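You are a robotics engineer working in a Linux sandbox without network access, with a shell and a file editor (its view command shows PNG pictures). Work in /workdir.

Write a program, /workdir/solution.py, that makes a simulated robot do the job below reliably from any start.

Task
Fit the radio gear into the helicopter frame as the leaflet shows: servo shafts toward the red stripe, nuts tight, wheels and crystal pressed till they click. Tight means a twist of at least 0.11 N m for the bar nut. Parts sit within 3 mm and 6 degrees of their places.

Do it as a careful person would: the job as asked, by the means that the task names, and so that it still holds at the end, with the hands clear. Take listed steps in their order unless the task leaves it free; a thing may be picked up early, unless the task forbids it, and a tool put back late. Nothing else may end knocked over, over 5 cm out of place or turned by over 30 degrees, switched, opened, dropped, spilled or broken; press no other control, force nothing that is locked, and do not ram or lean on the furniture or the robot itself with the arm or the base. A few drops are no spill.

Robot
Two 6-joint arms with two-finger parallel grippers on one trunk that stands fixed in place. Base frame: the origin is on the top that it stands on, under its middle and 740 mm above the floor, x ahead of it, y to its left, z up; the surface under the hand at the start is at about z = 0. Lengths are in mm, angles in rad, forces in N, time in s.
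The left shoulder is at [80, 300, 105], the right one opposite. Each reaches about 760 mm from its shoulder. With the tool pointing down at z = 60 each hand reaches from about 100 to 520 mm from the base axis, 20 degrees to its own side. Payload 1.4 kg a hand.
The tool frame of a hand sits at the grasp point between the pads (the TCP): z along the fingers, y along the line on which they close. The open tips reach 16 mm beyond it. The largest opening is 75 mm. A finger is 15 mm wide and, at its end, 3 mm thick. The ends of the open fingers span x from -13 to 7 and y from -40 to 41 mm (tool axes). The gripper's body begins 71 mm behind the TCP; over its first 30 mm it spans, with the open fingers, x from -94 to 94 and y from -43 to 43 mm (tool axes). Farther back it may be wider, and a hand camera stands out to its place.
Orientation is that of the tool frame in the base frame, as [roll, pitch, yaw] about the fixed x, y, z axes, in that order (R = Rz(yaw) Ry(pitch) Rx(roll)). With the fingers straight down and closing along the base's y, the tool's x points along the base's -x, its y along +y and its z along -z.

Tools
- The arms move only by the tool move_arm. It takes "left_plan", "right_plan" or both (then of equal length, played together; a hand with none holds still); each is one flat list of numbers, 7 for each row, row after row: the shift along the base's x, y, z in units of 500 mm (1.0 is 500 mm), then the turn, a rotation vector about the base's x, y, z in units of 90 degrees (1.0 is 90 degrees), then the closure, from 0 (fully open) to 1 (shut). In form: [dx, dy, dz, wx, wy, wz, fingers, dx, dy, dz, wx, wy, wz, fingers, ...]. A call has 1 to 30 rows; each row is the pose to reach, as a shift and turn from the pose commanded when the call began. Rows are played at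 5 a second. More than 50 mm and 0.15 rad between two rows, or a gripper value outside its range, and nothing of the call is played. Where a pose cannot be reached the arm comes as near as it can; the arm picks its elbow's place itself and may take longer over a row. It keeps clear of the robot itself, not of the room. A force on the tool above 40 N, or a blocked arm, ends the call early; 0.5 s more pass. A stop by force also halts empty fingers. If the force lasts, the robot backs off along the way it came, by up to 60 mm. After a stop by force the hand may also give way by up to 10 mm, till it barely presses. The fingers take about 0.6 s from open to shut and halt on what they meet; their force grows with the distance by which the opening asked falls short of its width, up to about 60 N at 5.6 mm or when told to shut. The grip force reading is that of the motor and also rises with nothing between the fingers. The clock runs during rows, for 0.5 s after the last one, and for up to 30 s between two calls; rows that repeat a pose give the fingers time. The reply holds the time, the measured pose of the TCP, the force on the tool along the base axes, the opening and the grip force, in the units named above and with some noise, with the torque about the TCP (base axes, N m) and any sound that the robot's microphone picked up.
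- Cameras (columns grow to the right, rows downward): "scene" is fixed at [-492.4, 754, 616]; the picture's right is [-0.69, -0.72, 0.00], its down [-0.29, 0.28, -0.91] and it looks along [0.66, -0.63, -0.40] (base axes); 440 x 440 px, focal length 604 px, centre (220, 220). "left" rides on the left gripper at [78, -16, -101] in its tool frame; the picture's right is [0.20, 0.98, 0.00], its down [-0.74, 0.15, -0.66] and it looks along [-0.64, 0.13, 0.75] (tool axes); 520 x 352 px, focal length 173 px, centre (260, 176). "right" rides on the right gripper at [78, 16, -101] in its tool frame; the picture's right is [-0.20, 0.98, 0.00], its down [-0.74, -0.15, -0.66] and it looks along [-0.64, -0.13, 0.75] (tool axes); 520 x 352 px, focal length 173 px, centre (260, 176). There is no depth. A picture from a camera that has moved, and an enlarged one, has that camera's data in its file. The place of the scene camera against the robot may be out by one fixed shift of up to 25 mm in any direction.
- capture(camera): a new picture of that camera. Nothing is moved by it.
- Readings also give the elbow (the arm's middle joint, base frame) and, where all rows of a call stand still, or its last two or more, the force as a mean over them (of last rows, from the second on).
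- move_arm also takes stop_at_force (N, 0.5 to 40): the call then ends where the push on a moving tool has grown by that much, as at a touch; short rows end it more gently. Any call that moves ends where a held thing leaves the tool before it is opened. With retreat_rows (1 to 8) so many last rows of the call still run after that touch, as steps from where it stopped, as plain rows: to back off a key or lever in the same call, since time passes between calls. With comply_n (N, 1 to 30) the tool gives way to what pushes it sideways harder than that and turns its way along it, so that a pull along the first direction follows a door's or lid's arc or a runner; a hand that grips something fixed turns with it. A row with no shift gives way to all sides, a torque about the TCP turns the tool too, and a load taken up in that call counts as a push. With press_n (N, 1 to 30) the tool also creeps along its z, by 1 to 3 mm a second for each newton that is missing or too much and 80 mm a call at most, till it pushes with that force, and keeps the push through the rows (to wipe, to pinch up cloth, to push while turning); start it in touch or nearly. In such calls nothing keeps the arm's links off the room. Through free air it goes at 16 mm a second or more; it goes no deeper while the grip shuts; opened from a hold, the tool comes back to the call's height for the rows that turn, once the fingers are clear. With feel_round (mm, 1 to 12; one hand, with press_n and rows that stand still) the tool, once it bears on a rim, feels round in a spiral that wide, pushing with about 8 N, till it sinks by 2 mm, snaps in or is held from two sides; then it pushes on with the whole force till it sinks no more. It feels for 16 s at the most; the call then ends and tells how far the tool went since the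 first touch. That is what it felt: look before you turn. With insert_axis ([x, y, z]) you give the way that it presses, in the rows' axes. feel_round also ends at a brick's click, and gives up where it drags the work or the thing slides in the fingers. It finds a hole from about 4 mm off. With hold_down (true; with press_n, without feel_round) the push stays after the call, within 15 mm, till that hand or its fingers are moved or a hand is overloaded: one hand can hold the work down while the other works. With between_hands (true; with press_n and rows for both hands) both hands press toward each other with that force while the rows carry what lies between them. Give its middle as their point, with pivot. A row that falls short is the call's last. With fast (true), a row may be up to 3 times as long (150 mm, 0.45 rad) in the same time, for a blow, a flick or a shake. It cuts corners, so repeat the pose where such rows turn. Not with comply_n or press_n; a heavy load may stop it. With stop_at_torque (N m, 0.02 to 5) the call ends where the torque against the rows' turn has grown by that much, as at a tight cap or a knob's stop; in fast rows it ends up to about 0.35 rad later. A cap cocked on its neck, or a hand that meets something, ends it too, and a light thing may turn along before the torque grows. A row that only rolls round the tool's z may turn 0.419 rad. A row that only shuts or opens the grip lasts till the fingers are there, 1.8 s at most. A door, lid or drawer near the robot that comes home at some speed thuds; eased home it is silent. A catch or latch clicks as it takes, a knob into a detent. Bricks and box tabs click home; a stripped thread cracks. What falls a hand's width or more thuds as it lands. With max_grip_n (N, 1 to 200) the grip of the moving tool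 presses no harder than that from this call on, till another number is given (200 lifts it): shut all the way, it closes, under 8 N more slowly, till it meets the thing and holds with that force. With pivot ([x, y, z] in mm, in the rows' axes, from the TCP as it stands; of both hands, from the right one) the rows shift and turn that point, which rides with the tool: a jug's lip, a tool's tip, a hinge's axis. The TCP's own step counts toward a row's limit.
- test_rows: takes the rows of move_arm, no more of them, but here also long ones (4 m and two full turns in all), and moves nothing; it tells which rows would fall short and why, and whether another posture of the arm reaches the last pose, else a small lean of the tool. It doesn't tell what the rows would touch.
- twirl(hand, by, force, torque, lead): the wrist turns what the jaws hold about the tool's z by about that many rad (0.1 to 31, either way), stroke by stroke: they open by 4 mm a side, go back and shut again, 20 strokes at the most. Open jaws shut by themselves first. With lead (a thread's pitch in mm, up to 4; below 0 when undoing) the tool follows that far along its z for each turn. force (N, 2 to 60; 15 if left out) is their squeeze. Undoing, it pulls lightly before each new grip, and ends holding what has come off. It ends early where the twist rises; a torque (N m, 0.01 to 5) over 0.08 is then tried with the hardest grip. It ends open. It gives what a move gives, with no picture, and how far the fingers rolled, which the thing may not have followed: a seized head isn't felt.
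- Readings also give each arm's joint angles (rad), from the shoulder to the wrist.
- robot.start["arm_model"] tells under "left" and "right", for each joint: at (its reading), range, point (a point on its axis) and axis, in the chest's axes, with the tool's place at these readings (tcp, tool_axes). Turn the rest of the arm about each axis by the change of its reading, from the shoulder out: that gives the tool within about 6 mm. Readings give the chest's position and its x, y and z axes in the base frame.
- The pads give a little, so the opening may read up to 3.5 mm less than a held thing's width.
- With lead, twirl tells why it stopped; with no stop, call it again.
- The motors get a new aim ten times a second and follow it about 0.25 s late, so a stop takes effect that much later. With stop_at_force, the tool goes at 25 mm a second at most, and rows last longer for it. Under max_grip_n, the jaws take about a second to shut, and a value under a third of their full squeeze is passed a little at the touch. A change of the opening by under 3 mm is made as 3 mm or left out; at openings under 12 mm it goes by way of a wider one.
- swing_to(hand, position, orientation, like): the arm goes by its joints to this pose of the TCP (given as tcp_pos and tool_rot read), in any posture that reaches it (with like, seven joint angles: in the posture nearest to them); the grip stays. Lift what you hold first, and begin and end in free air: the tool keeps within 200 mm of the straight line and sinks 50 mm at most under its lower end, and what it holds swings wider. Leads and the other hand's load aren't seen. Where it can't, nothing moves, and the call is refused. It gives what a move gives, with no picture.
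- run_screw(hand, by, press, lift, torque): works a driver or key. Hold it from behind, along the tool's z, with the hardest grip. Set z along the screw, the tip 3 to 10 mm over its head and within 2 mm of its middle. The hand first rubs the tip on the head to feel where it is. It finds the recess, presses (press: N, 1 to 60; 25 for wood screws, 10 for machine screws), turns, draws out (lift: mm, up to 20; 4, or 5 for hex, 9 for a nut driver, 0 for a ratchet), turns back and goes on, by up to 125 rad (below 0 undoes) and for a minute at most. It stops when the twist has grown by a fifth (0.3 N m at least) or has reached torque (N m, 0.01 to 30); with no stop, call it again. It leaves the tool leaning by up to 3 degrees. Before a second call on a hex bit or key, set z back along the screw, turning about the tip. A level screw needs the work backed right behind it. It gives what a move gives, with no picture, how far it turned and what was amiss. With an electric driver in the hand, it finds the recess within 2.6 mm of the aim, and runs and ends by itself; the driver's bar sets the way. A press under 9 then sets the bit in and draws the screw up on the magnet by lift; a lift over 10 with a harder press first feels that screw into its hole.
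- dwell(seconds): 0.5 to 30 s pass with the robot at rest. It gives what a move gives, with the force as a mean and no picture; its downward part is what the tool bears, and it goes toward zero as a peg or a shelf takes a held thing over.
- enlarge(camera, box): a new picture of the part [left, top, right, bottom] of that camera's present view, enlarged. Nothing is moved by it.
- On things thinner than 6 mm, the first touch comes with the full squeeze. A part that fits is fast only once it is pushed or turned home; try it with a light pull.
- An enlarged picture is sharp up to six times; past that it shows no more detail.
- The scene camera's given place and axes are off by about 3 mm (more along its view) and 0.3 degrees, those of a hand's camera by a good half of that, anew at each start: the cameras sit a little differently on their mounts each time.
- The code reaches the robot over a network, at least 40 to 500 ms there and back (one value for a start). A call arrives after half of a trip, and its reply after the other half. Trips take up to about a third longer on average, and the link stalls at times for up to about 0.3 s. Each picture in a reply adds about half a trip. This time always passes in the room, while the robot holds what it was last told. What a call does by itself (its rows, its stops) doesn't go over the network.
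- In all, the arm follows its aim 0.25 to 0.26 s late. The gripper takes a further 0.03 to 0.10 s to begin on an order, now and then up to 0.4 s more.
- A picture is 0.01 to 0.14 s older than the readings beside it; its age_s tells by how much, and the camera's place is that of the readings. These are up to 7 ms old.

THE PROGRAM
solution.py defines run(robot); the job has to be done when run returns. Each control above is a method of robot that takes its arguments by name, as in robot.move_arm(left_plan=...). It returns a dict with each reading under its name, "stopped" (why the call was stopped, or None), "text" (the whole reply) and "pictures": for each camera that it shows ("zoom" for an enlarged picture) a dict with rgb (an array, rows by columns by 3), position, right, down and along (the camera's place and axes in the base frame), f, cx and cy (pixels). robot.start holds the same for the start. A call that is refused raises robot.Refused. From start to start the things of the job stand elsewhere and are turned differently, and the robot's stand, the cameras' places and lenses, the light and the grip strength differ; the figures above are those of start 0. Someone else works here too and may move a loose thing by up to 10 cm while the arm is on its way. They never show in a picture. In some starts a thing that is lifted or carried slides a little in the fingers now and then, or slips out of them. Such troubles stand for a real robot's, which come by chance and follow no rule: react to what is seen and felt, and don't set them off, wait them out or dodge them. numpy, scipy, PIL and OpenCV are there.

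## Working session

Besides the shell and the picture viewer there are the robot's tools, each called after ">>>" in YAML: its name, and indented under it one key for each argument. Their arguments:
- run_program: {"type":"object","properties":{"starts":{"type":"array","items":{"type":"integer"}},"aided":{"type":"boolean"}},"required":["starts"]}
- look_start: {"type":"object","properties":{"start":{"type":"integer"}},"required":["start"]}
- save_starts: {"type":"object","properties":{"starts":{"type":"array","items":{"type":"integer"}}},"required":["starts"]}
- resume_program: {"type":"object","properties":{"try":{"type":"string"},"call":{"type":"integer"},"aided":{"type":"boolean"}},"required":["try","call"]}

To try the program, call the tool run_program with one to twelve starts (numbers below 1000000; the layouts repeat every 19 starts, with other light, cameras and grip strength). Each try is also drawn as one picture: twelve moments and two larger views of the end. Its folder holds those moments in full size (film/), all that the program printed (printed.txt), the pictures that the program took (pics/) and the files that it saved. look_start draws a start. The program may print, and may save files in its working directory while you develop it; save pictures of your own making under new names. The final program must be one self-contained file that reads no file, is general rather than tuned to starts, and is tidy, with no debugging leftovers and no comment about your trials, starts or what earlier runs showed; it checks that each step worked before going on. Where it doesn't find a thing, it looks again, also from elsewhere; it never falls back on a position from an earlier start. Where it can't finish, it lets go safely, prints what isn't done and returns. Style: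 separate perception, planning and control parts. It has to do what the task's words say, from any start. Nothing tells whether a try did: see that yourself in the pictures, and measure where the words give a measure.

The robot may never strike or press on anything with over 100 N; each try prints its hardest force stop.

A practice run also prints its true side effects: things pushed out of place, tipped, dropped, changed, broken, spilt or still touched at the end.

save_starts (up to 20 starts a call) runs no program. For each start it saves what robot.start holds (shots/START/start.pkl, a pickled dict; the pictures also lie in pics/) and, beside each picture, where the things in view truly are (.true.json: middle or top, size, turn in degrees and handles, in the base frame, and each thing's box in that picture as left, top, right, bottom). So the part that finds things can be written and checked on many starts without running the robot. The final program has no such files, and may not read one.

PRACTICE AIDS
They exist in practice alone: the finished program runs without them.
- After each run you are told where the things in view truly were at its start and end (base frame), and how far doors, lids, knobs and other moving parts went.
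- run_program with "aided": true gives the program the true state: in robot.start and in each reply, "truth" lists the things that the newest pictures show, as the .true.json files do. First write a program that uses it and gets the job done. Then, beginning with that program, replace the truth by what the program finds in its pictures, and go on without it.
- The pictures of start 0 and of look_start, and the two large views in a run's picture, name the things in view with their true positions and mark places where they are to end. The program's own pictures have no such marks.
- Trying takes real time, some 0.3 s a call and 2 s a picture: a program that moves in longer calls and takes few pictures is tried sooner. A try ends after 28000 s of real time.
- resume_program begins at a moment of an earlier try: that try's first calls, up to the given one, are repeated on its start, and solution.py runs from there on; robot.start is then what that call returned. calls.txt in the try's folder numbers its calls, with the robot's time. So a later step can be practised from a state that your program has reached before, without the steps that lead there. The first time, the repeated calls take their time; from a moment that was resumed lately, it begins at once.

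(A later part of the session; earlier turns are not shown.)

```bash
cd /workdir; ls; wc -l src/*.py dev/*.py; cat build.sh; ls runs | tail -20
```

```text
build.sh
dev
lay.py
mont.py
pics
runs
shots
solution.py
src
start0
   102 src/a_head.py
   229 src/b_models.py
    81 src/c_shapes.py
    99 src/c_zparts.py
   271 src/d_fit.py
   103 src/e_calibration.py
   253 src/f_find.py
    43 src/g_scene.py
   111 src/h_plan.py
   198 src/h_zgrasp.py
   212 src/i_control.py
   207 src/j_look.py
    43 src/k_handle.py
    54 dev/ba0.py
    28 dev/ba1.py
    36 dev/ba2.py
    34 dev/dims.py
    29 dev/ds.py
    14 dev/eng.py
    10 dev/fr.py
    16 dev/g1.py
     4 dev/g2.py
    12 dev/g3.py
    22 dev/g4.py
     7 dev/g5.py
    27 dev/g6.py
    35 dev/g7.py
    15 dev/h1.py
    14 dev/h2.py
     9 dev/h3.py
    10 dev/h4.py
     8 dev/h5.py
    32 dev/i1.py
    21 dev/i2.py
    14 dev/i3.py
    53 dev/i4.py
     7 dev/i5.py
    27 dev/j1.py
    18 dev/j2.py
    32 dev/j3.py
    28 dev/j4.py
    24 dev/k0.py
    14 dev/k1.py
    27 dev/kin.py
    21 dev/look0.py
     4 dev/m1.py
     4 dev/m2.py
    31 dev/ref.py
    18 dev/sv.py
    32 dev/t.py
     1 dev/tab.py
    69 dev/wrap.py
    56 dev/x0.py
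    16 dev/x1.py
    17 dev/x2.py
    18 dev/x3.py
  2920 total
#!/bin/bash
cd /workdir
if [ -z "$1" ]; then cat src/*.py > solution.py; else cat src/*.py dev/wrap.py "$@" > solution.py; fi
python3 -c "import runpy;runpy.run_path('solution.py')"
007_start7
007_start9
008_start18
008_start5
009_start2
009_start21
009_start40
009_start59
009_start78
009_start97
010_start3
010_start4
011_start4
012_start4
013_start0
013_start10
014_start0
014_start16
014_start2
014_start9
```

```bash
cd /workdir; cat src/a_head.py src/b_models.py src/c_shapes.py
```

```text
"""Fit the radio gear into the helicopter frame.

The file has five parts: models (the arm, the hand and the things), perception (finding
them in pictures), planning (grasps and paths), control (driving the soft joints) and the
job itself.  Lengths are in mm and angles in rad; a pose is a 4 x 4 matrix.
"""
import itertools
import os
from dataclasses import dataclass, field
from functools import cached_property, lru_cache

os.environ.setdefault("OPENBLAS_NUM_THREADS", "1")

import cv2
import numpy as np
from scipy.optimize import least_squares, lsq_linear
from scipy.spatial import ConvexHull
from scipy.spatial.transform import Rotation

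cv2.setNumThreads(1)

# ======================================================================================
# Geometry
# ======================================================================================

DEG = np.pi / 180
X, Y, Z = np.eye(3)
COMPASS = np.array([[np.cos(a), np.sin(a), 0] for a in np.arange(8) * np.pi / 4])
HANDS = ("right", "left")


def norm(v, **options):
    return np.linalg.norm(v, axis=-1, **options)


def unit(v):
    return v / np.maximum(norm(v, keepdims=True), 1e-9)


def turn(vector):
    """Rotation matrices of rotation vectors."""
    vector = np.asarray(vector, float)
    return Rotation.from_rotvec(vector.reshape(-1, 3)).as_matrix().reshape(vector.shape + (3,))


def turn_of(matrix):
    """Rotation vectors of rotation matrices or poses."""
    matrix = matrix[..., :3, :3]
    return Rotation.from_matrix(matrix.reshape(-1, 3, 3)).as_rotvec().reshape(matrix.shape[:-1])


def pose(position=(0, 0, 0), rotation=np.eye(3)):
    position, rotation = np.asarray(position, float), np.asarray(rotation, float)
    out = np.zeros(np.broadcast_shapes(position.shape[:-1], rotation.shape[:-2]) + (4, 4))
    out[..., :3, :3], out[..., :3, 3], out[..., 3, 3] = rotation, position, 1
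    return out


def inverse(frame):
    back = np.swapaxes(frame[..., :3, :3], -1, -2)
    return pose(-(back @ frame[..., :3, 3:])[..., 0], back)


def carry(frame, points):
    """Points given in a frame (or in each of many), as seen from outside it."""
    points = np.asarray(points)
    if points.ndim == 1:
        return frame[..., :3, :3] @ points + frame[..., :3, 3]
    return points @ np.swapaxes(frame[..., :3, :3], -1, -2) + frame[..., None, :3, 3]


def shifted(frame, by):
    return pose(frame[..., :3, 3] + by, frame[..., :3, :3])


def nudged(frame, step):
    """A pose moved by step[:3] and turned about its own origin by step[3:]."""
    return pose(frame[..., :3, 3] + step[..., :3], turn(step[..., 3:]) @ frame[..., :3, :3])


def step_between(start, end):
    """The step that nudges start onto end."""
    return np.concatenate([end[..., :3, 3] - start[..., :3, 3], turn_of(end @ inverse(start))], -1)


def angle_between(a, b):
    return np.arccos(np.clip((unit(a) * unit(b)).sum(-1), -1, 1))


def swing(a, b):
    """The smallest rotation that takes direction a to direction b."""
    return turn(unit(np.cross(a, b)) * angle_between(a, b)[..., None])


def other(hand):
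    return HANDS[hand == "right"]


def side(hand):
    return 1 if hand == "left" else -1


# ======================================================================================
# Models: the arm
# ======================================================================================

LINKS = np.array([[0, 0, 0], [20, 0, 0], [0, 0, 264], [-60, 0, 245], [0, 0, 74], [0, 0, 0.]])
JOINT_AXES = np.array([Z, Y, Y, Y, X, Z])
WRIST_TO_TOOL = np.array([44, 0, 166.3])
JOINT_LOW = np.array([-2.58, -1.535, 0.035, -1.535, -1.535, -2.059])
JOINT_HIGH = np.array([2.58, 2.059, 3.054, 1.535, 1.535, 2.059])
SHOULDER_JOINT = np.eye(6)[1]
FULL_OPENING = 75.0
TIP = np.array([1.0, 0, 16])


def shoulder(hand):
    return np.array([60.0, 300 * side(hand), 105])


def chain(hand, joints):
    """The tool's pose and each joint's point and axis, for one or many postures."""
    joints = np.asarray(joints, float)
    place, axes = shoulder(hand), np.broadcast_to(np.eye(3), joints.shape[:-1] + (3, 3))
    turns = turn(joints[..., None] * JOINT_AXES)
    points, directions = [], []
    for j in range(6):
        place = place + axes @ LINKS[j]
        axes = axes @ turns[..., j, :, :]
        points.append(place)
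        directions.append(axes @ JOINT_AXES[j])
    return pose(place + axes @ WRIST_TO_TOOL, axes), np.stack(points, -2), np.stack(directions, -2)


def tool_pose(hand, joints):
    return chain(hand, joints)[0]


def jacobian(hand, joints, point):
    """Shift of a point that rides with the tool, and the tool's turn, for each joint."""
    _, points, axes = chain(hand, joints)
    return np.vstack([np.cross(axes, point - points).T, axes.T])


def joints_for(hand, tool):
    """Joint angles for one or many tool poses; NaN beyond the arm's length."""
    wrist = carry(tool, -WRIST_TO_TOOL) - shoulder(hand)
    swivel = np.arctan2(wrist[..., 1], wrist[..., 0])
    axes = turn(-swivel[..., None] * Z) @ tool[..., :3, :3]
    pitch = np.arctan2(axes[..., 0, 2], axes[..., 2, 2]) % (2 * np.pi)
    out = norm(wrist[..., :2]) - LINKS[1, 0] - LINKS[4, 2] * np.sin(pitch)
    up = wrist[..., 2] - LINKS[4, 2] * np.cos(pitch)
    upper, fore = norm(LINKS[2]), norm(LINKS[3])
    cosine = (out ** 2 + up ** 2 - upper ** 2 - fore ** 2) / (2 * upper * fore)
    bend = np.arccos(np.where(np.abs(cosine) < 1, cosine, np.nan))
    lift = np.arctan2(out, up) - np.arctan2(fore * np.sin(bend), upper + fore * np.cos(bend))
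    elbow = bend - np.arctan2(LINKS[3, 0], LINKS[3, 2])
    return np.stack([swivel, lift, elbow, pitch - lift - elbow,
                     -np.arcsin(np.clip(axes[..., 1, 2], -1, 1)),
                     np.arctan2(axes[..., 1, 0], axes[..., 1, 1])], -1)


def weight_torque(hand, joints):
    """The torque (N m) that the arm's own weight puts on each joint."""
    tool, points, axes = chain(hand, joints)
    masses = ((points[1:3].mean(0), 1.5, 2), (points[2:4].mean(0), 1.0, 3),
              (points[4], 0.8, 4), (carry(tool, [-34, 0, -86.]), 0.8, 6))
    torque = np.zeros(6)
    for centre, mass, count in masses:
        moments = np.cross(centre - points[:count], -9.8e-3 * mass * Z)
        torque[:count] += (axes[:count] * moments).sum(1)
    return torque


# ======================================================================================
# Models: colours and shapes
# ======================================================================================

# Each material as blobs (mean, spread) in log brightness, log red/green and log green/blue,
# taken relative to the mat.
COLOURS = {
    "mat": [((-0.15, 0, 0), (0.3, 0.009, 0.009)), ((-0.6, 0, 0), (0.3, 0.016, 0.016))],
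    "wood": [((-0.35, 0.21, 0.29), (0.25, 0.022, 0.033)), ((-0.9, 0.24, 0.32), (0.35, 0.03, 0.05))],
    "ply": [((0.05, 0.15, 0.28), (0.2, 0.03, 0.05)), ((-0.5, 0.2, 0.38), (0.35, 0.03, 0.05)),
            ((0.25, 0.04, 0.22), (0.12, 0.05, 0.05))],
    "black": [((-1.3, 0.04, 0.02), (0.4, 0.028, 0.028)), ((-0.5, 0.038, 0.015), (0.3, 0.014, 0.014))],
    "white": [((0.18, 0.05, 0.07), (0.16, 0.013, 0.016)), ((0.25, 0.02, 0.02), (0.12, 0.03, 0.03)),
              ((-0.45, 0.07, 0.1), (0.35, 0.025, 0.03))],
    "silver": [((-0.2, 0.025, 0.012), (0.38, 0.017, 0.017)), ((-0.55, 0.08, 0.08), (0.3, 0.03, 0.04)),
               ((0.3, 0.02, 0.02), (0.12, 0.02, 0.02))],
    "brass": [((-0.7, 0.19, 0.6), (0.4, 0.04, 0.08)), ((0.1, 0.13, 0.52), (0.25, 0.05, 0.11)),
              ((-1.1, 0.35, 0.78), (0.3, 0.06, 0.1)), ((0.35, 0.03, 0.22), (0.12, 0.04, 0.12))],
    "blue": [((-0.65, -0.45, -0.5), (0.42, 0.11, 0.07)), ((-0.05, -0.15, -0.3), (0.22, 0.07, 0.09))],
    "green": [((-0.8, -0.5, 0.52), (0.55, 0.12, 0.13)), ((-0.6, -0.25, 0.25), (0.6, 0.08, 0.08))],
    "red": [((-0.7, 0.8, 0.09), (0.5, 0.2, 0.05)), ((-0.15, 0.5, 0.05), (0.2, 0.13, 0.035))],
    "orange": [((-0.4, 0.53, 0.7), (0.35, 0.07, 0.16)), ((0, 0.35, 0.36), (0.2, 0.07, 0.09)),
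               ((0.15, 0.15, 0.3), (0.12, 0.07, 0.08))],
}
MATERIAL = {name: index for index, name in enumerate(COLOURS)}
MAT_TOP = 12.0


@dataclass
class Solid:
    """A convex piece of a shape: its corners, material and the radius of its edges."""
    corners: np.ndarray
    material: str
    rounding: float = 0.0
    radius: float = 0.0
    printed: bool = False
    traced: bool = True

    @cached_property
    def planes(self):
        planes = ConvexHull(self.corners).equations
        return planes[np.unique(planes.round(4) + 0.0, axis=0, return_index=True)[1]]

    def edges(self, spacing):
        """Rows of point, tangent, the normals of the two faces, and rounding radius."""
        rows = []
        if self.radius:
            middle = self.corners.mean(0) * [1, 1, 0]
            low, high = self.corners[:, 2].min(), self.corners[:, 2].max()
            count = max(4, int(2 * np.pi * self.radius / spacing))
            for a in np.arange(count) * 2 * np.pi / count:
                out = np.array([np.cos(a), np.sin(a), 0])
                for height, cap in ((high, Z), (low, -Z))[:1 if self.printed else 2]:
                    rim = middle + out * self.radius + height * Z
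                    rows.append([*rim, *np.cross(Z, out), *cap, *out, self.rounding])
            for height in np.arange(low + spacing / 2, high, spacing):
                for way in (Z, -Z):
                    rows.append([*(middle + height * Z), *way, 0, 0, 0, 0, 0, 0, self.radius])
            return rows
        on = np.abs(self.corners @ self.planes[:, :3].T + self.planes[:, 3]) < 1e-3
        for a, b in itertools.combinations(np.argsort(-self.planes[:, 2]), 2):
            ends = self.corners[on[:, a] & on[:, b]]
            if len(ends) != 2 or self.printed and self.planes[a, 2] < 0.9:
                continue
            length = norm(ends[1] - ends[0]) - 2 * self.rounding
            count, along = round(length / spacing), unit(ends[1] - ends[0])
            for k in range(count):
                point = ends.mean(0) + along * length * ((k + 0.5) / count - 0.5)
                rows.append([*point, *along, *self.planes[a, :3], *self.planes[b, :3], self.rounding])
        return rows


def block(xs, ys, zs, material, rounding=0.0, **options):
    """A box; a single number for xs or ys is a width about the middle."""
    xs, ys = [(-v / 2, v / 2) if np.isscalar(v) else v for v in (xs, ys)]
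    return Solid(np.array(list(itertools.product(xs, ys, zs)), float), material, rounding, **options)


def drum(x, y, diameter, zs, material, rounding=0.0, **options):
    angles = np.arange(16) * np.pi / 8
    corners = [(x + 0.505 * diameter * np.cos(a), y + 0.505 * diameter * np.sin(a), z)
               for a in angles for z in zs]
    return Solid(np.array(corners), material, rounding, diameter / 2, **options)


def label(xs, ys, z, material):
    return block(xs, ys, (z, z + 0.1), material, printed=True)


def dot(x, y, diameter, z, material):
    return drum(x, y, diameter, (z, z + 0.1), material, printed=True)


class Shape:
    """A union of convex solids, with points sampled along its edges and over its skin."""

    def __init__(self, solids, spacing=2.0):
        self.solids, self.spacing = solids, spacing
        self.planes = np.vstack([s.planes for s in solids])
        self.owner = np.repeat(np.arange(len(solids)), [len(s.planes) for s in solids])
        self.first = np.searchsorted(self.owner, np.arange(len(solids)))
        self.materials = np.array([MATERIAL[s.material] for s in solids])
        self.printed = np.array([s.printed for s in solids])
        self.centres = np.array([s.corners.mean(0) for s in solids])
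        self.radii = np.array([norm(s.corners - c).max() for s, c in zip(solids, self.centres)])
        self.corners = np.vstack([s.corners for s in solids if not s.printed])
        self.low, self.high = self.corners.min(0), self.corners.max(0)
        self.middle = (self.low + self.high) / 2
        self.radius = norm(self.corners - self.middle).max()

    @cached_property
    def edges(self):
        rows = np.array([row + [k] for k, solid in enumerate(self.solids) if solid.traced
                         for row in solid.edges(self.spacing)])
        owner, aside = rows[:, 13].astype(int), 0.05 * (rows[:, 6:9] - rows[:, 9:12])
        alike = (self.materials[:, None] == self.materials[owner]) & (np.arange(len(self.solids))[:, None] != owner)
        inside = np.minimum(self.distances(rows[:, :3] + aside), self.distances(rows[:, :3] - aside)) < 0
        return rows[~(inside & alike).any(0)]

    def distances(self, points):
        """How far each point lies outside each solid (a lower bound; negative inside)."""
        return np.maximum.reduceat(self.planes[:, :3] @ points.T + self.planes[:, 3:], self.first)

    @cached_property
    def skin(self):
        """Points spread over the outer surface, their normals (scaled by area) and materials."""
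        rng = np.random.default_rng(0)
        faces = [(s.corners[corner], plane[:3], k) for k, s in enumerate(self.solids) if not s.printed
                 for hull in [ConvexHull(s.corners)] for corner, plane in zip(hull.simplices, hull.equations)]
        corners, normals, owners = map(np.array, zip(*faces))
        areas = norm(np.cross(corners[:, 1] - corners[:, 0], corners[:, 2] - corners[:, 0])) / 2
        chosen = rng.choice(len(areas), 6000, p=areas / areas.sum())
        points = np.einsum("nk,nkj->nj", rng.dirichlet([1, 1, 1], len(chosen)), corners[chosen])
        covered = self.distances(points + 0.05 * normals[chosen]) < 0
        free = ~covered[~self.printed].any(0)
        top = np.where(covered.any(0), len(covered) - 1 - covered[::-1].argmax(0), owners[chosen])
        points, normals, top = points[free], normals[chosen][free], top[free]
        count = 600 if self.radius > 100 else 220
        keep, gaps = [], np.full(len(points), np.inf)
        for _ in range(count):
            keep.append(gaps.argmax())
            gaps = np.minimum(gaps, norm(points - points[keep[-1]]))
        return points[keep], normals[keep] * areas.sum() * free.mean() / count, self.materials[top[keep]]

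    @cached_property
    def area(self):
        """The mean area of the outline."""
        return norm(self.skin[1]).sum() / 4


@dataclass(eq=False)
class Body:
    """A shape at a pose."""
    shape: Shape
    pose: np.ndarray


# ======================================================================================
# Models: the hand, the helicopter frame and the parts
# ======================================================================================

# Sections through a finger: z, the x of its two edges, the y of its inner face and of its back.
FINGER = np.array([[14.4, 5.8, -6.1, -0.12, 2.86], [-12.3, 5.7, -30, 0.75, 7.64], [-56, 6, -66, 3.5, 25.7]])


@lru_cache(8)
def hand_shape(opening):
    """The hand as its own camera sees it."""
    rings = [np.array([(front, inner, z), (front, back, z), (rear, inner, z), (rear, inner + 2, z)])
             + opening / 2 * Y for z, front, rear, inner, back in FINGER]
    fingers = [Solid(np.vstack(rings[k:k + 2]) * [1, way, 1], "black") for way in (1, -1) for k in (0, 1)]
    palm = block((-100, 9), max(opening + 60, 100), (-150, -52), "black", traced=False)
    return Shape(fingers + [palm], 1.5)


HAND_BODY = Shape([block((-98, 8), 88, (-92, -53), "black"), drum(-44, 0, 66, (-215, -90), "black"),
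                   block((-44, 97), 56, (-128, -97), "black")])
LIMBS = [Shape([drum(0, 0, width, (-45, length + 45), "black")]) for width, length in ((100, 264), (110, 252), (80, 74))]
ARM_FOOT = Shape([drum(0, 0, 110, (-105, 30), "black"), block(90, 210, (-105, -95), "black")])
TRUNK = Shape([drum(0, 0, 120, (0, 45), "black"), drum(-5, 0, 70, (0, 600), "black")])


def arm_bodies(hand, joints):
    points = chain(hand, joints)[1]
    return [Body(ARM_FOOT, pose(points[0]))] + [Body(limb, pose(a, swing(Z, b - a)))
                                                for limb, a, b in zip(LIMBS, points[1:], points[2:])]


# The world's axes are those of the helicopter frame: x toward the red stripe, z up from the table.
DECK, TRAY, RIM, STUD_TOP = 52.0, 26.1, 33.9, 78.0
SLOTS = [(0, y) for y in (0, -40, -80, -120)]
STUDS = [(27.5, -60), (-27.5, -60)]
POCKETS = {"receiver": (29, 64, 47.5, 33.5), "gyro": (-29, 64, 41.5, 41.5), "battery": (0, 122, 57.5, 30.5)}
MAT = ((-219, 79), (-290, 290))


def frame_shape():
    sheet = (DECK - 0.1, DECK)
    cuts = [-144.8] + [y + way * 10.5 for _, y in SLOTS[::-1] for way in (-1, 1)] + [25]
    solids = [block(124, 300, (MAT_TOP, 19), "black", traced=False),
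              block(88, (-144, 24), (19, DECK - 3), "black", traced=False),
              block(115.6, (26.2, 145.9), (23, TRAY), "ply")]
    solids += [block(41, cuts[k:k + 2], sheet, "ply") for k in range(0, len(cuts), 2)]
    solids += [drum(x, y, 5, (DECK, STUD_TOP), "silver", 1.2) for x, y in STUDS]
    for way in (-1, 1):
        solids += [block((way * 20.5, way * 44.9), (-144.8, 25), sheet, "ply"),
                   block((way * 30, way * 34), (-136, 16), (DECK, DECK + 2.5), "ply", traced=False)]
        for x, y, length, width in POCKETS.values():
            a, b, wall = length / 2, width / 2, 4
            solids += [block((x + way * a, x + way * (a + wall)), (y - b - wall, y + b + wall), (TRAY, RIM), "black"),
                       block((x - a, x + a), (y + way * b, y + way * (b + wall)), (TRAY, RIM), "black")]
    return Shape(solids + [label((37, 44), (-130, 10), DECK, "red")], 4)


FRAME = frame_shape()
GROUND = Shape([block(*MAT, (MAT_TOP - 1, MAT_TOP), "mat"), block(*MAT, (0, MAT_TOP - 1), "wood"),
                block(3000, 3000, (-10, -0.5), "wood", traced=False)])
HOLDER = Shape([block((-129, -111), (118, 142), (MAT_TOP, 20), "white", 1)])
LEAFLET = Shape([Solid(np.array([(x, y, z) for x, z in ((105, 0), (290, 0), (275, 268)) for y in (-215, 215.)]), "white")], 10)

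SHAFT = 9.5
WHEEL_DOTS = carry(pose(rotation=turn(np.arange(12)[:, None] * np.pi / 6 * Z)), [8.8, 0, 9])
SERVO = Shape([block(40, 20, (0, 36), "black", 1), block(54.3, 18.2, (26, 28.5), "black", 0.4),
               drum(SHAFT, 0, 15.5, (36, 38.5), "black"), drum(SHAFT, 0, 5.8, (38.5, 43), "white", 2),
               label((-17.9, -1.5), 15.4, 36, "white")])
BAR = Shape([block(12, 152, (0, 7), "blue", 0.5), drum(0, 0, 16, (0, 16), "blue", 0.5),
             dot(0, 0, 6.4, 16, "black")])
NUT = Shape([drum(0, 0, 17.7, (0, 11), "brass", 0.5), dot(0, 0, 6.6, 11, "black")], 1.2)
WHEEL = Shape([drum(0, 0, 23, (4, 9), "white", 0.3), drum(0, 0, 10, (0, 4), "white"), dot(0, 0, 4.6, 9, "silver")]
              + [dot(x, y, 1.4, z, "black") for x, y, z in WHEEL_DOTS], 1.2)
RECEIVER = Shape([block(46, 32, (0, 22), "red", 1.2), label((-19.3, -8.3), 27.8, 22, "white"),
                  label(6.7, 12.7, 22, "black")]
                 + [label((11, 19), (y - 1.35, y + 1.35), 22, "black") for y in range(-12, 13, 4)])
GYRO = Shape([block(40, 40, (0, 34), "silver", 2), label(13.9, 29.8, 34, "black")])
BATTERY = Shape([block(56, 29, (0, 29), "green", 2), label(24.2, 22.2, 29, "white")])
CRYSTAL = Shape([block(5.2, 11.4, (0, 12), "silver", 0.8), block(6, 12, (12, 21), "orange", 0.6)], 1)
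```

```bash
cd /workdir; cat src/c_zparts.py src/d_fit.py src/e_calibration.py
```

```text
@dataclass(eq=False)
class Kind:
    """A kind of part: its shape, its telling patch of colour, and which of its directions can point up."""
    name: str
    shape: Shape
    count: int
    colours: tuple
    patch: float
    rests: list
    symmetry: int = 1

    @property
    def twins(self):
        """The turns of the part that make no difference."""
        return pose(rotation=turn(np.arange(self.symmetry)[:, None] * 2 * np.pi / self.symmetry * Z))

    def nearest(self, frame, like):
        """Of the poses that are as good as this one, the one that is turned most like another."""
        if self.symmetry > 2:
            return pose(frame[:3, 3], swing(like[:3, 2], frame[:3, 2] + 1e-6 * like[:3, 0]) @ like[:3, :3])
        poses = frame @ self.twins
        return poses[norm(step_between(poses, like)[:, 3:]).argmin()]

    def difference(self, a, b):
        """How far (mm) the part's surface moves between two poses."""
        middle = pose(self.shape.middle)
        step = step_between(self.nearest(a, b) @ middle, b @ middle)
        return norm(step[:3]) + norm(step[3:]) * self.shape.radius


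BOX_RESTS = [Z, Y, -Y, X, -X, -Z]
KINDS = {kind.name: kind for kind in (
    Kind("bar", BAR, 2, ("blue",), 18, [Z, X], 2),
    Kind("receiver", RECEIVER, 1, ("red",), 36, BOX_RESTS),
    Kind("battery", BATTERY, 1, ("green",), 38, BOX_RESTS, 2),
    Kind("servo", SERVO, 4, ("black",), 34, [Z, Y, -Y]),
    Kind("gyro", GYRO, 1, ("silver", "black"), 38, BOX_RESTS, 2),
    Kind("wheel", WHEEL, 4, ("white",), 20, [Z, -Z, unit(X + 1.55 * Z)], 24),
    Kind("nut", NUT, 2, ("brass",), 18, [Z, X], 24),
    Kind("crystal", CRYSTAL, 1, ("orange",), 11, [unit(X + 0.04 * Z), Z, Y, -Z], 2))}


@dataclass(eq=False)
class Part(Body):
    """A part that has been seen; seat is where it has been fitted."""
    kind: Kind = None
    seat: np.ndarray = None

    @property
    def middle(self):
        return carry(self.pose, self.shape.middle)


class Relief:
    """The height of things over the table, on a grid of one millimetre."""
    CORNER, SIZE = np.array([-560, -760]), (860, 1400)

    def __init__(self, bodies, over=None):
        self.heights = np.zeros(self.SIZE, np.float32) if over is None else over.heights.copy()
        for body in bodies:
            for solid in body.shape.solids:
                if not solid.printed:
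                    self.add(solid, body.pose)

    def add(self, solid, frame):
        corners = carry(frame, solid.corners)
        if corners[:, 2].max() <= 0:
            return
        (x0, x1), (y0, y1) = [(index.min(), index.max() + 1) for index in self.cells(corners)]
        planes = solid.planes @ inverse(frame)
        grid = np.stack(np.mgrid[x0:x1, y0:y1], -1) + self.CORNER
        slope = np.where(np.abs(planes[:, 2]) < 1e-4, 1e-4, planes[:, 2])
        level = -(grid @ planes[:, :2].T + planes[:, 3]) / slope
        top, bottom = level[..., slope > 0].min(-1), level[..., slope < 0].max(-1)
        patch = self.heights[x0:x1, y0:y1]
        np.maximum(patch, np.where(top >= bottom, top, 0), out=patch)

    def cells(self, points):
        return tuple(np.clip((points[..., k] + (0.5 - self.CORNER[k])).astype(np.intp), 0, self.SIZE[k] - 1)
                     for k in (0, 1))

    def under(self, points):
        return self.heights[self.cells(points)]

    def settle(self, shape, poses):
        """The poses, raised or lowered till the shape just touches."""
        points = carry(poses, shape.skin[0])
        return shifted(poses, (self.under(points) - points[..., 2]).max(-1)[..., None] * Z)

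    def wobble(self, shape, poses):
        """How far (mm) each pose is from resting: afloat, sunk in, or beyond its support."""
        points = carry(poses, shape.skin[0])
        gaps = points[..., 2] - self.under(points)
        lowest = gaps.min(-1)
        outward = (points - points.mean(-2, keepdims=True)) @ COMPASS.T
        support = (outward - 2 * (gaps - lowest[..., None])[..., None]).max(-2).min(-1)
        return np.maximum(np.abs(lowest) - 3, 0) + np.maximum(-support - 1, 0)


# ======================================================================================
# Perception: pictures and colours
# ======================================================================================

GAMMA = 2.2
BLOOM = 0.17  # pixels by which a bright area spreads into a dark one
COLOUR_BINS = (38, 81, 81)
NEUTRAL_BIN = np.array([28, 40, 40], np.float32)
PLAIN_MAT = np.array([5.25, -0.03, -0.02], np.float32)
FINE_HUE = 0.05  # hues nearer to the mat's than this are binned finely


@lru_cache
def colour_table():
    """For each material and colour bin, how well (0 to 1) the colour suits the material."""
    light, *hues = [(np.arange(n) - middle) / 10 for n, middle in zip(COLOUR_BINS, NEUTRAL_BIN)]
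    axes = [light] + [FINE_HUE * np.sinh(hue) for hue in hues]
    density = np.zeros((len(COLOURS),) + COLOUR_BINS, np.float32)
    for row, blobs in zip(density, COLOURS.values()):
        for mean, spread in blobs:
            a, b, c = [(((axis - m) / s) ** 2).astype(np.float32) for axis, m, s in zip(axes, mean, spread)]
            row += (1 + (a[:, None, None] + b[:, None] + c) / 6) ** -4 / np.prod(spread) ** 0.5
    density = density.reshape(len(COLOURS), -1)
    return density / (0.7 * density + 0.3 * density.sum(0) + 0.02)


class View:
    """A picture with the place of its camera and the bodies that may hide things in it."""

    def __init__(self, picture, camera, mat_colour):
        self.rgb = np.ascontiguousarray(picture["rgb"], np.uint8)
        self.f = picture["f"]
        self.centre = np.array([picture["cx"], picture["cy"]]) - 0.5
        self.size = np.array(self.rgb.shape[1::-1])
        self.camera = camera
        self.mat_colour = mat_colour
        self.blockers = []

    @property
    def eye(self):
        return self.camera[:3, 3]

    def project(self, points):
        """Pixels and depths of points."""
        local = (points - self.eye) @ self.camera[:3, :3]
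        depth = np.maximum(local[..., 2], 1e-3)
        return local[..., :2] / depth[..., None] * self.f + self.centre, depth

    def shows(self, pixels, margin=0):
        return ((pixels >= margin) & (pixels <= self.size - 1 - margin)).all(-1)

    def rays(self, pixels):
        flat = (np.asarray(pixels, float) - self.centre) / self.f
        return flat @ self.camera[:3, :2].T + self.camera[:3, 2]

    def on_level(self, pixels, height):
        rays = self.rays(pixels)
        return self.eye + rays * (height - self.eye[2]) / np.minimum(rays[..., 2:], -1e-6)

    def sample(self, pixels, blur=0):
        """The light (0 to 1) at an (n, m, 2) array of pixels, from the picture smoothed blur times."""
        return cv2.remap(self.pyramid[blur], (pixels / 2 ** max(blur - 1, 0)).astype(np.float32), None,
                         cv2.INTER_LINEAR, borderMode=cv2.BORDER_REPLICATE) / np.float32(65535)

    @cached_property
    def pyramid(self):
        light = ((np.arange(256) / 255) ** GAMMA * 65535).astype(np.uint16)[self.rgb]
        levels = [cv2.GaussianBlur(light, (0, 0), 0.7), cv2.GaussianBlur(light, (0, 0), 1.3)]
        for _ in range(2):
            levels.append(cv2.pyrDown(levels[-1]))
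        return levels

    def bins(self, features):
        burnt = np.clip((features[..., :1] - 5.52) / 0.06, 0, 1)
        relative = features - self.mat_colour - burnt * (PLAIN_MAT - self.mat_colour)
        relative[..., 1:] = np.arcsinh(relative[..., 1:] / FINE_HUE)
        index = np.rint(10 * relative + NEUTRAL_BIN).astype(np.int32)
        return np.ravel_multi_index(np.moveaxis(index, -1, 0), COLOUR_BINS, mode="clip").astype(np.int32)

    @cached_property
    def binned(self):
        return self.bins(colour_features(cv2.GaussianBlur(self.rgb, (0, 0), 0.7)))

    def suits(self, *materials):
        """A picture of how well each pixel suits one of the materials."""
        return np.max([colour_table()[MATERIAL[m]][self.binned] for m in materials], 0)


def colour_features(rgb):
    logs = np.log(np.asarray(rgb, np.float32) + 12)
    return logs @ np.array([[0.3, 1, 0], [0.5, -1, 1], [0.2, 0, -1]], np.float32)


def cast(bodies, eye, targets, skip=None):
    """Cast rays from the eye through the targets.

    Gives where each first meets a body (1 at its target), the material there (-1 for none)
    and the body's index.  skip names, for each ray, a solid of the first body to pass through.
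    """
    rays = targets - eye
    nearest, material, which = np.zeros(len(rays)), np.full(len(rays), -1), np.full(len(rays), -1)
    if not len(rays):
        return nearest, material, which
    axis = unit(unit(rays).mean(0))
    spread = np.arccos(np.clip((unit(rays) @ axis).min(), -1, 1))
    for index, body in enumerate(bodies):
        shape, axes = body.shape, body.pose[:3, :3]
        origin = (eye - body.pose[:3, 3]) @ axes
        offsets = shape.centres - origin
        away = np.sqrt((offsets ** 2).sum(1))
        off_axis = np.arccos(np.clip(offsets @ (axis @ axes) / away, -1, 1))
        near = (away < shape.radii) | (off_axis < spread + np.arcsin(np.minimum(shape.radii / away, 1)))
        if not near.any():
            continue
        local = (rays @ axes).T.astype(np.float32)
        for k in np.flatnonzero(near):
            planes = shape.solids[k].planes
            outside = planes[:, :3] @ origin + planes[:, 3] + 1e-7
            if outside.max() < 0:
                continue
            closeness = (planes[:, :3] / -outside[:, None]).astype(np.float32) @ local
            entry = closeness[outside > 0].min(0)
            hit = (entry > closeness[outside < 0].max(0)) & (entry > nearest)
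            if index == 0 and skip is not None:
                hit &= skip != k
            nearest[hit], material[hit], which[hit] = entry[hit], shape.materials[k], index
    return 1 / np.maximum(nearest, 1e-6), material, which


# ======================================================================================
# Perception: fitting a shape to pictures
# ======================================================================================

@dataclass
class Outline:
    """The edges of a shape that a view shows, in the shape's own axes."""
    points: np.ndarray
    tangents: np.ndarray
    outward: np.ndarray
    inner: np.ndarray
    outer: np.ndarray
    index: np.ndarray


def outline(body, view, others):
    """Sample the visible edges of a body, with the materials to be expected on either side."""
    shape, edges = body.shape, body.shape.edges
    point, tangent, first, second = (edges[:, k:k + 3] for k in (0, 3, 6, 9))
    radius, owner = edges[:, 12:13], edges[:, 13].astype(int)
    sight = unit(carry(inverse(body.pose), view.eye) - point)
    facing = np.stack([(first * sight).sum(1), (second * sight).sum(1)])
    flank, printed = ~first.any(1), shape.printed[owner]
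    across = unit(np.cross(tangent, sight))
    crease = (facing.min(0) > 0.12) & ~printed
    leading = np.where((facing[0] > facing[1])[:, None] | printed[:, None], second, first)
    across *= np.where(flank, 1, np.sign((across * leading).sum(1)))[:, None]
    bulge = np.where(crease[:, None], unit(first + second), across)
    seen = point + radius * (bulge - first - second)
    sharp = np.where(flank[:, None], seen, point)
    keep = np.where(printed, facing[0] > 0.15, flank | (facing.max(0) > 0.12))
    keep &= np.abs((tangent * sight).sum(1)) < 0.95
    keep &= view.shows(view.project(carry(body.pose, seen))[0], 3)
    keep = np.flatnonzero(keep)
    targets = carry(body.pose, sharp[keep] + 0.15 * across[keep])
    reach, behind, _ = cast([body, *others, *view.blockers], view.eye, targets, owner[keep])
    gap = (reach - 1) * norm(targets - view.eye)
    inner = shape.materials[owner[keep]]
    fold = crease[keep] & (gap > 0.6)
    outer = np.where(fold, inner, behind)
    shown = (gap > -0.6) & (fold | (outer != inner)) & ~(fold & (inner == MATERIAL["black"]))
    keep = keep[shown]
    return Outline(seen[keep], tangent[keep], across[keep], inner[shown], outer[shown], keep)


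def measure_edges(edges, frame, view, slack):
    """Search across each edge for the colour step that belongs to it, within slack (mm).

    Gives the offsets in pixels, their weights, the strength (0 to 1) of the step found at
    the edge itself, and each offset's derivative by a shift of the edge.
    """
    points = carry(frame, edges.points)
    pixels, depth = view.project(points)
    along = unit(view.project(points + edges.tangents @ frame[:3, :3].T)[0] - pixels)
    outward = view.project(points + edges.outward @ frame[:3, :3].T)[0] - pixels
    normal = along[:, ::-1] * [1, -1]
    normal *= np.sign((normal * outward).sum(1))[:, None]
    sigma = max(slack * view.f / np.median(depth), 1.2)
    level = int(np.clip(np.round(np.log2(sigma / 2.5)), 0, 3))
    stride = 2.0 ** level
    half = int(np.ceil(2.2 * sigma / stride)) + 3
    offsets = np.arange(-half, half + 1) * stride
    light = view.sample(pixels[:, None] + offsets[:, None] * normal[:, None], level)
    colours = 255 * light ** np.float32(1 / GAMMA)
    features = colour_features(colours)
    change = (colours[:, 3:-1] - colours[:, 1:-3]) / (colours[:, 4:] + colours[:, :-4] + 30)
    change = change @ np.array([[0.6, 2.5, 0], [1, -2.5, 2.5], [0.4, 0, -2.5]], np.float32)
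    step = np.sqrt((change ** 2).sum(-1))
    bins, table = view.bins(features), colour_table()
    inner = table[edges.inner[:, None], bins]
    outer = np.where(edges.outer[:, None] < 0, 1 - inner, table[edges.outer[:, None], bins])
    agree = np.where((edges.inner == edges.outer)[:, None], inner[:, :-4] * inner[:, 4:] - 0.7,
                     0.65 * (inner[:, :-4] - inner[:, 4:]) + 0.35 * (outer[:, 4:] - outer[:, :-4]))
    strength = step ** 2 / (step ** 2 + 0.1 ** 2) * np.clip(0.45 + 0.75 * agree, 0.03, 1)
    sharp = np.sqrt(((light[:, 3:-1] - light[:, 1:-3]) ** 2).sum(-1))
    left, middle, right = sharp[:, :-2], sharp[:, 1:-1], sharp[:, 2:]
    peak = (middle >= left) & (middle > right)
    place = offsets[3:-3] + stride * 0.5 * (right - left) / np.maximum(2 * middle - left - right, 1e-7) * peak
    place += BLOOM * np.tanh(features[:, 5:-1, 0] - features[:, 1:-5, 0])
    strength = strength[:, 1:-1] * peak
    near = np.exp(-0.5 * (place / sigma) ** 2)
    vote = strength ** 2 * near
    total = vote.sum(1) + 1e-9
    found = (vote * place).sum(1) / total
    doubt = (vote * (place - found[:, None]) ** 2).sum(1) / total
    weight = total / (total + 0.06) / (doubt + (0.45 * sigma) ** 2)
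    flat = (pixels - view.centre) / view.f
    slope = np.c_[normal, -(normal * flat).sum(1)] @ view.camera[:3, :3].T * (view.f / depth)[:, None]
    return found, weight, (strength * near).max(1), slope


@dataclass
class Fit:
    """A fitted pose, the share of its edges that the pictures confirm, and its certainty."""
    pose: np.ndarray
    support: float
    count: int
    information: np.ndarray


def stiffness(shift, twist, axes=np.eye(3)):
    """The weight of a prior with these spreads along and about the given axes."""
    weights = 1 / np.concatenate([np.broadcast_to(shift, 3), np.broadcast_to(twist, 3)]) ** 2
    both = np.kron(np.eye(2), axes[:3, :3])
    return both @ np.diag(weights) @ both.T


def loosened(information, shift, twist):
    """A fit's certainty with some more doubt added."""
    return np.linalg.inv(np.linalg.inv(information + 1e-6 * np.eye(6)) + np.linalg.inv(stiffness(shift, twist)))


def fit_edges(shape, start, views, others, prior, slack=2.0, anchor=None, pivot=None):
    """Refine a pose until the shape's edges lie on those in the views.

    The prior holds the pivot (a point of the shape) near where it is in the anchor pose.
    """
    pivot = pose(shape.middle if pivot is None else pivot)
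    anchor = (start if anchor is None else anchor) @ pivot
    at, back = start @ pivot, inverse(pivot)
    slacks = [s for s in slack * 0.7 ** np.arange(12) if s > 0.25] + [0.2] * 3
    traced_at = None
    for slack in slacks:
        frame = at @ back
        if traced_at is None or (np.abs(step_between(traced_at, at)) > [1.5] * 3 + [0.06] * 3).any():
            outlines, traced_at = [outline(Body(shape, frame), v, others) for v in views], at
        information, pull, strengths = np.zeros((6, 6)), np.zeros(6), []
        for edges, view in zip(outlines, views):
            if len(edges.points) > 3:
                found, weight, strength, slope = measure_edges(edges, frame, view, slack)
                rows = np.c_[slope, np.cross(carry(frame, edges.points) - at[:3, 3], slope)]
                weight *= min(0.5, 60 / len(weight))
                information += rows.T @ (rows * weight[:, None])
                pull += rows.T @ (found * weight)
                strengths.append(np.minimum(strength / np.where(edges.inner == edges.outer, 0.3, 0.55), 1))
        if not strengths:
            return Fit(frame, 0.0, 0, information)
        at = nudged(at, np.linalg.solve(information + prior, pull + prior @ step_between(at, anchor)))
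    strengths = np.concatenate(strengths)
    return Fit(at @ back, float(strengths.mean()), len(strengths), information)


# ======================================================================================
# Perception: where a hand truly is
# ======================================================================================

JOINT_STIFFNESS = np.array([80, 80, 80, 10, 10, 10.])
PLAY_TORQUE = 0.3


class Calibration:
    """Learns from pictures how an arm's readings relate to its true posture in the world.

    Each joint has an offset, play and flex, the camera sits a little off its mount, and the
    arm stands somewhere beside the helicopter frame, which serves as the gauge.
    """
    MEAN = np.r_[[0, -0.005, 0, 0, 0, 0], np.full(6, -0.0027), -0.0007 * np.array([0, 1, 1, 3, 3, 3]), np.zeros(6)]
    SPREAD = np.r_[[0.001, 0.008, 0.008, 0.06, 0.06, 0.06], np.full(6, 0.0008),
                   0.0003 * np.array([1, 1, 1, 5, 5, 5]), [1.5] * 3, [0.003] * 3]
    BASE_SPREAD = np.array([100, 100, 6, 0.005, 0.005, 1])
    JOINT_NOISE = np.array([4, 4, 4, 8, 8, 8]) * 1e-4

    def __init__(self, hand, nominal_mount):
        self.hand, self.nominal_mount = hand, nominal_mount
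        self.errors = self.MEAN.copy()
        self.base = np.eye(4)
        self.finger_fits, self.sightings = [], []

    @property
    def mount(self):
        return nudged(self.nominal_mount, self.errors[18:])

    def terms(self, joints, lag):
        """What multiplies each joint's offset, play and flex, given how far it trails its aim."""
        torque = JOINT_STIFFNESS * lag - weight_torque(self.hand, joints)
        return np.array([np.ones(6), np.tanh(torque / PLAY_TORQUE), torque])

    def correction(self, terms):
        """True joint angles less read ones."""
        return (terms * self.errors[:18].reshape(3, 6)).sum(-2)

    def tool(self, joints):
        """The tool's pose in the world for true joint angles."""
        return self.base @ tool_pose(self.hand, joints)

    def joints(self, tool):
        """The true joint angles for a pose of the tool in the world."""
        return joints_for(self.hand, inverse(self.base) @ tool)

    def jacobian(self, joints, point):
        return np.kron(np.eye(2), self.base[:3, :3]) @ jacobian(self.hand, joints, carry(inverse(self.base), point))

    def add_fingers(self, mount, information):
        """Take in the camera's pose on the hand, as a picture of the fingers gives it."""
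        self.finger_fits.append((step_between(self.nominal_mount, mount), loosened(information, 0.3, 0.001)))
        self.solve()

    def add_frame(self, joints, lag, camera, fit):
        """Take in a fit of the frame to views that had this camera pose and these readings."""
        seen = fit.pose @ pose(FRAME.middle)
        arm = self.jacobian(joints, seen[:3, 3]) * self.JOINT_NOISE
        blur = 4 * np.linalg.inv(fit.information + 1e-6 * np.eye(6)) + np.linalg.inv(stiffness(0.15, 0.002))
        self.sightings.append((joints, self.terms(joints, lag), inverse(camera) @ seen, np.linalg.inv(blur + arm @ arm.T)))
        self.solve()

    def solve(self):
        foot = pose(shoulder(self.hand))
        for _ in range(4):
            weight = np.diag(np.r_[self.SPREAD, self.BASE_SPREAD] ** -2.0)
            pull = weight @ np.r_[self.MEAN - self.errors, (foot - self.base @ foot)[2, 3] * Z,
                                  np.cross(self.base[:3, 2], Z)]
            for offset, certainty in self.finger_fits:
                weight[18:24, 18:24] += certainty
                pull[18:24] += certainty @ (offset - self.errors[18:])
            if self.sightings:
                rows, miss, weights = self.mismatch()
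                weight += np.einsum("nij,nkj->ik", rows @ weights, rows)
                pull += np.einsum("nij,nj->i", rows @ weights, miss)
            step = np.linalg.solve(weight, pull)
            self.errors += step[:24]
            self.base = nudged(self.base @ foot, step[24:]) @ inverse(foot)

    def mismatch(self):
        """For each sighting: how the unknowns move it, how far it is off, and its robust weight."""
        joints, terms, seen, weights = map(np.array, zip(*self.sightings))
        tool, points, axes = chain(self.hand, joints + self.correction(terms))
        tool, points, axes = self.base @ tool, carry(self.base, points), axes @ self.base[:3, :3].T
        camera = tool @ self.mount
        seen = camera @ seen

        def turning(about, through):
            return np.concatenate([np.cross(about, seen[:, None, :3, 3] - through), about], -1)

        def free(directions, through):
            return np.concatenate([np.concatenate([directions, 0 * directions], -1), turning(directions, through)], 1)

        rows = np.concatenate([(turning(axes, points)[:, None] * terms[..., None]).reshape(-1, 18, 6),
                               free(np.swapaxes(tool[:, :3, :3], 1, 2), camera[:, None, :3, 3]),
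                               free(np.tile(np.eye(3), (len(seen), 1, 1)), points[:, :1])], 1)
        miss = step_between(seen, pose(FRAME.middle))
        misfit = np.einsum("ni,nij,nj->n", miss, weights, miss)
        return rows, miss, weights / (1 + misfit / 30)[:, None, None] ** 0.7
```

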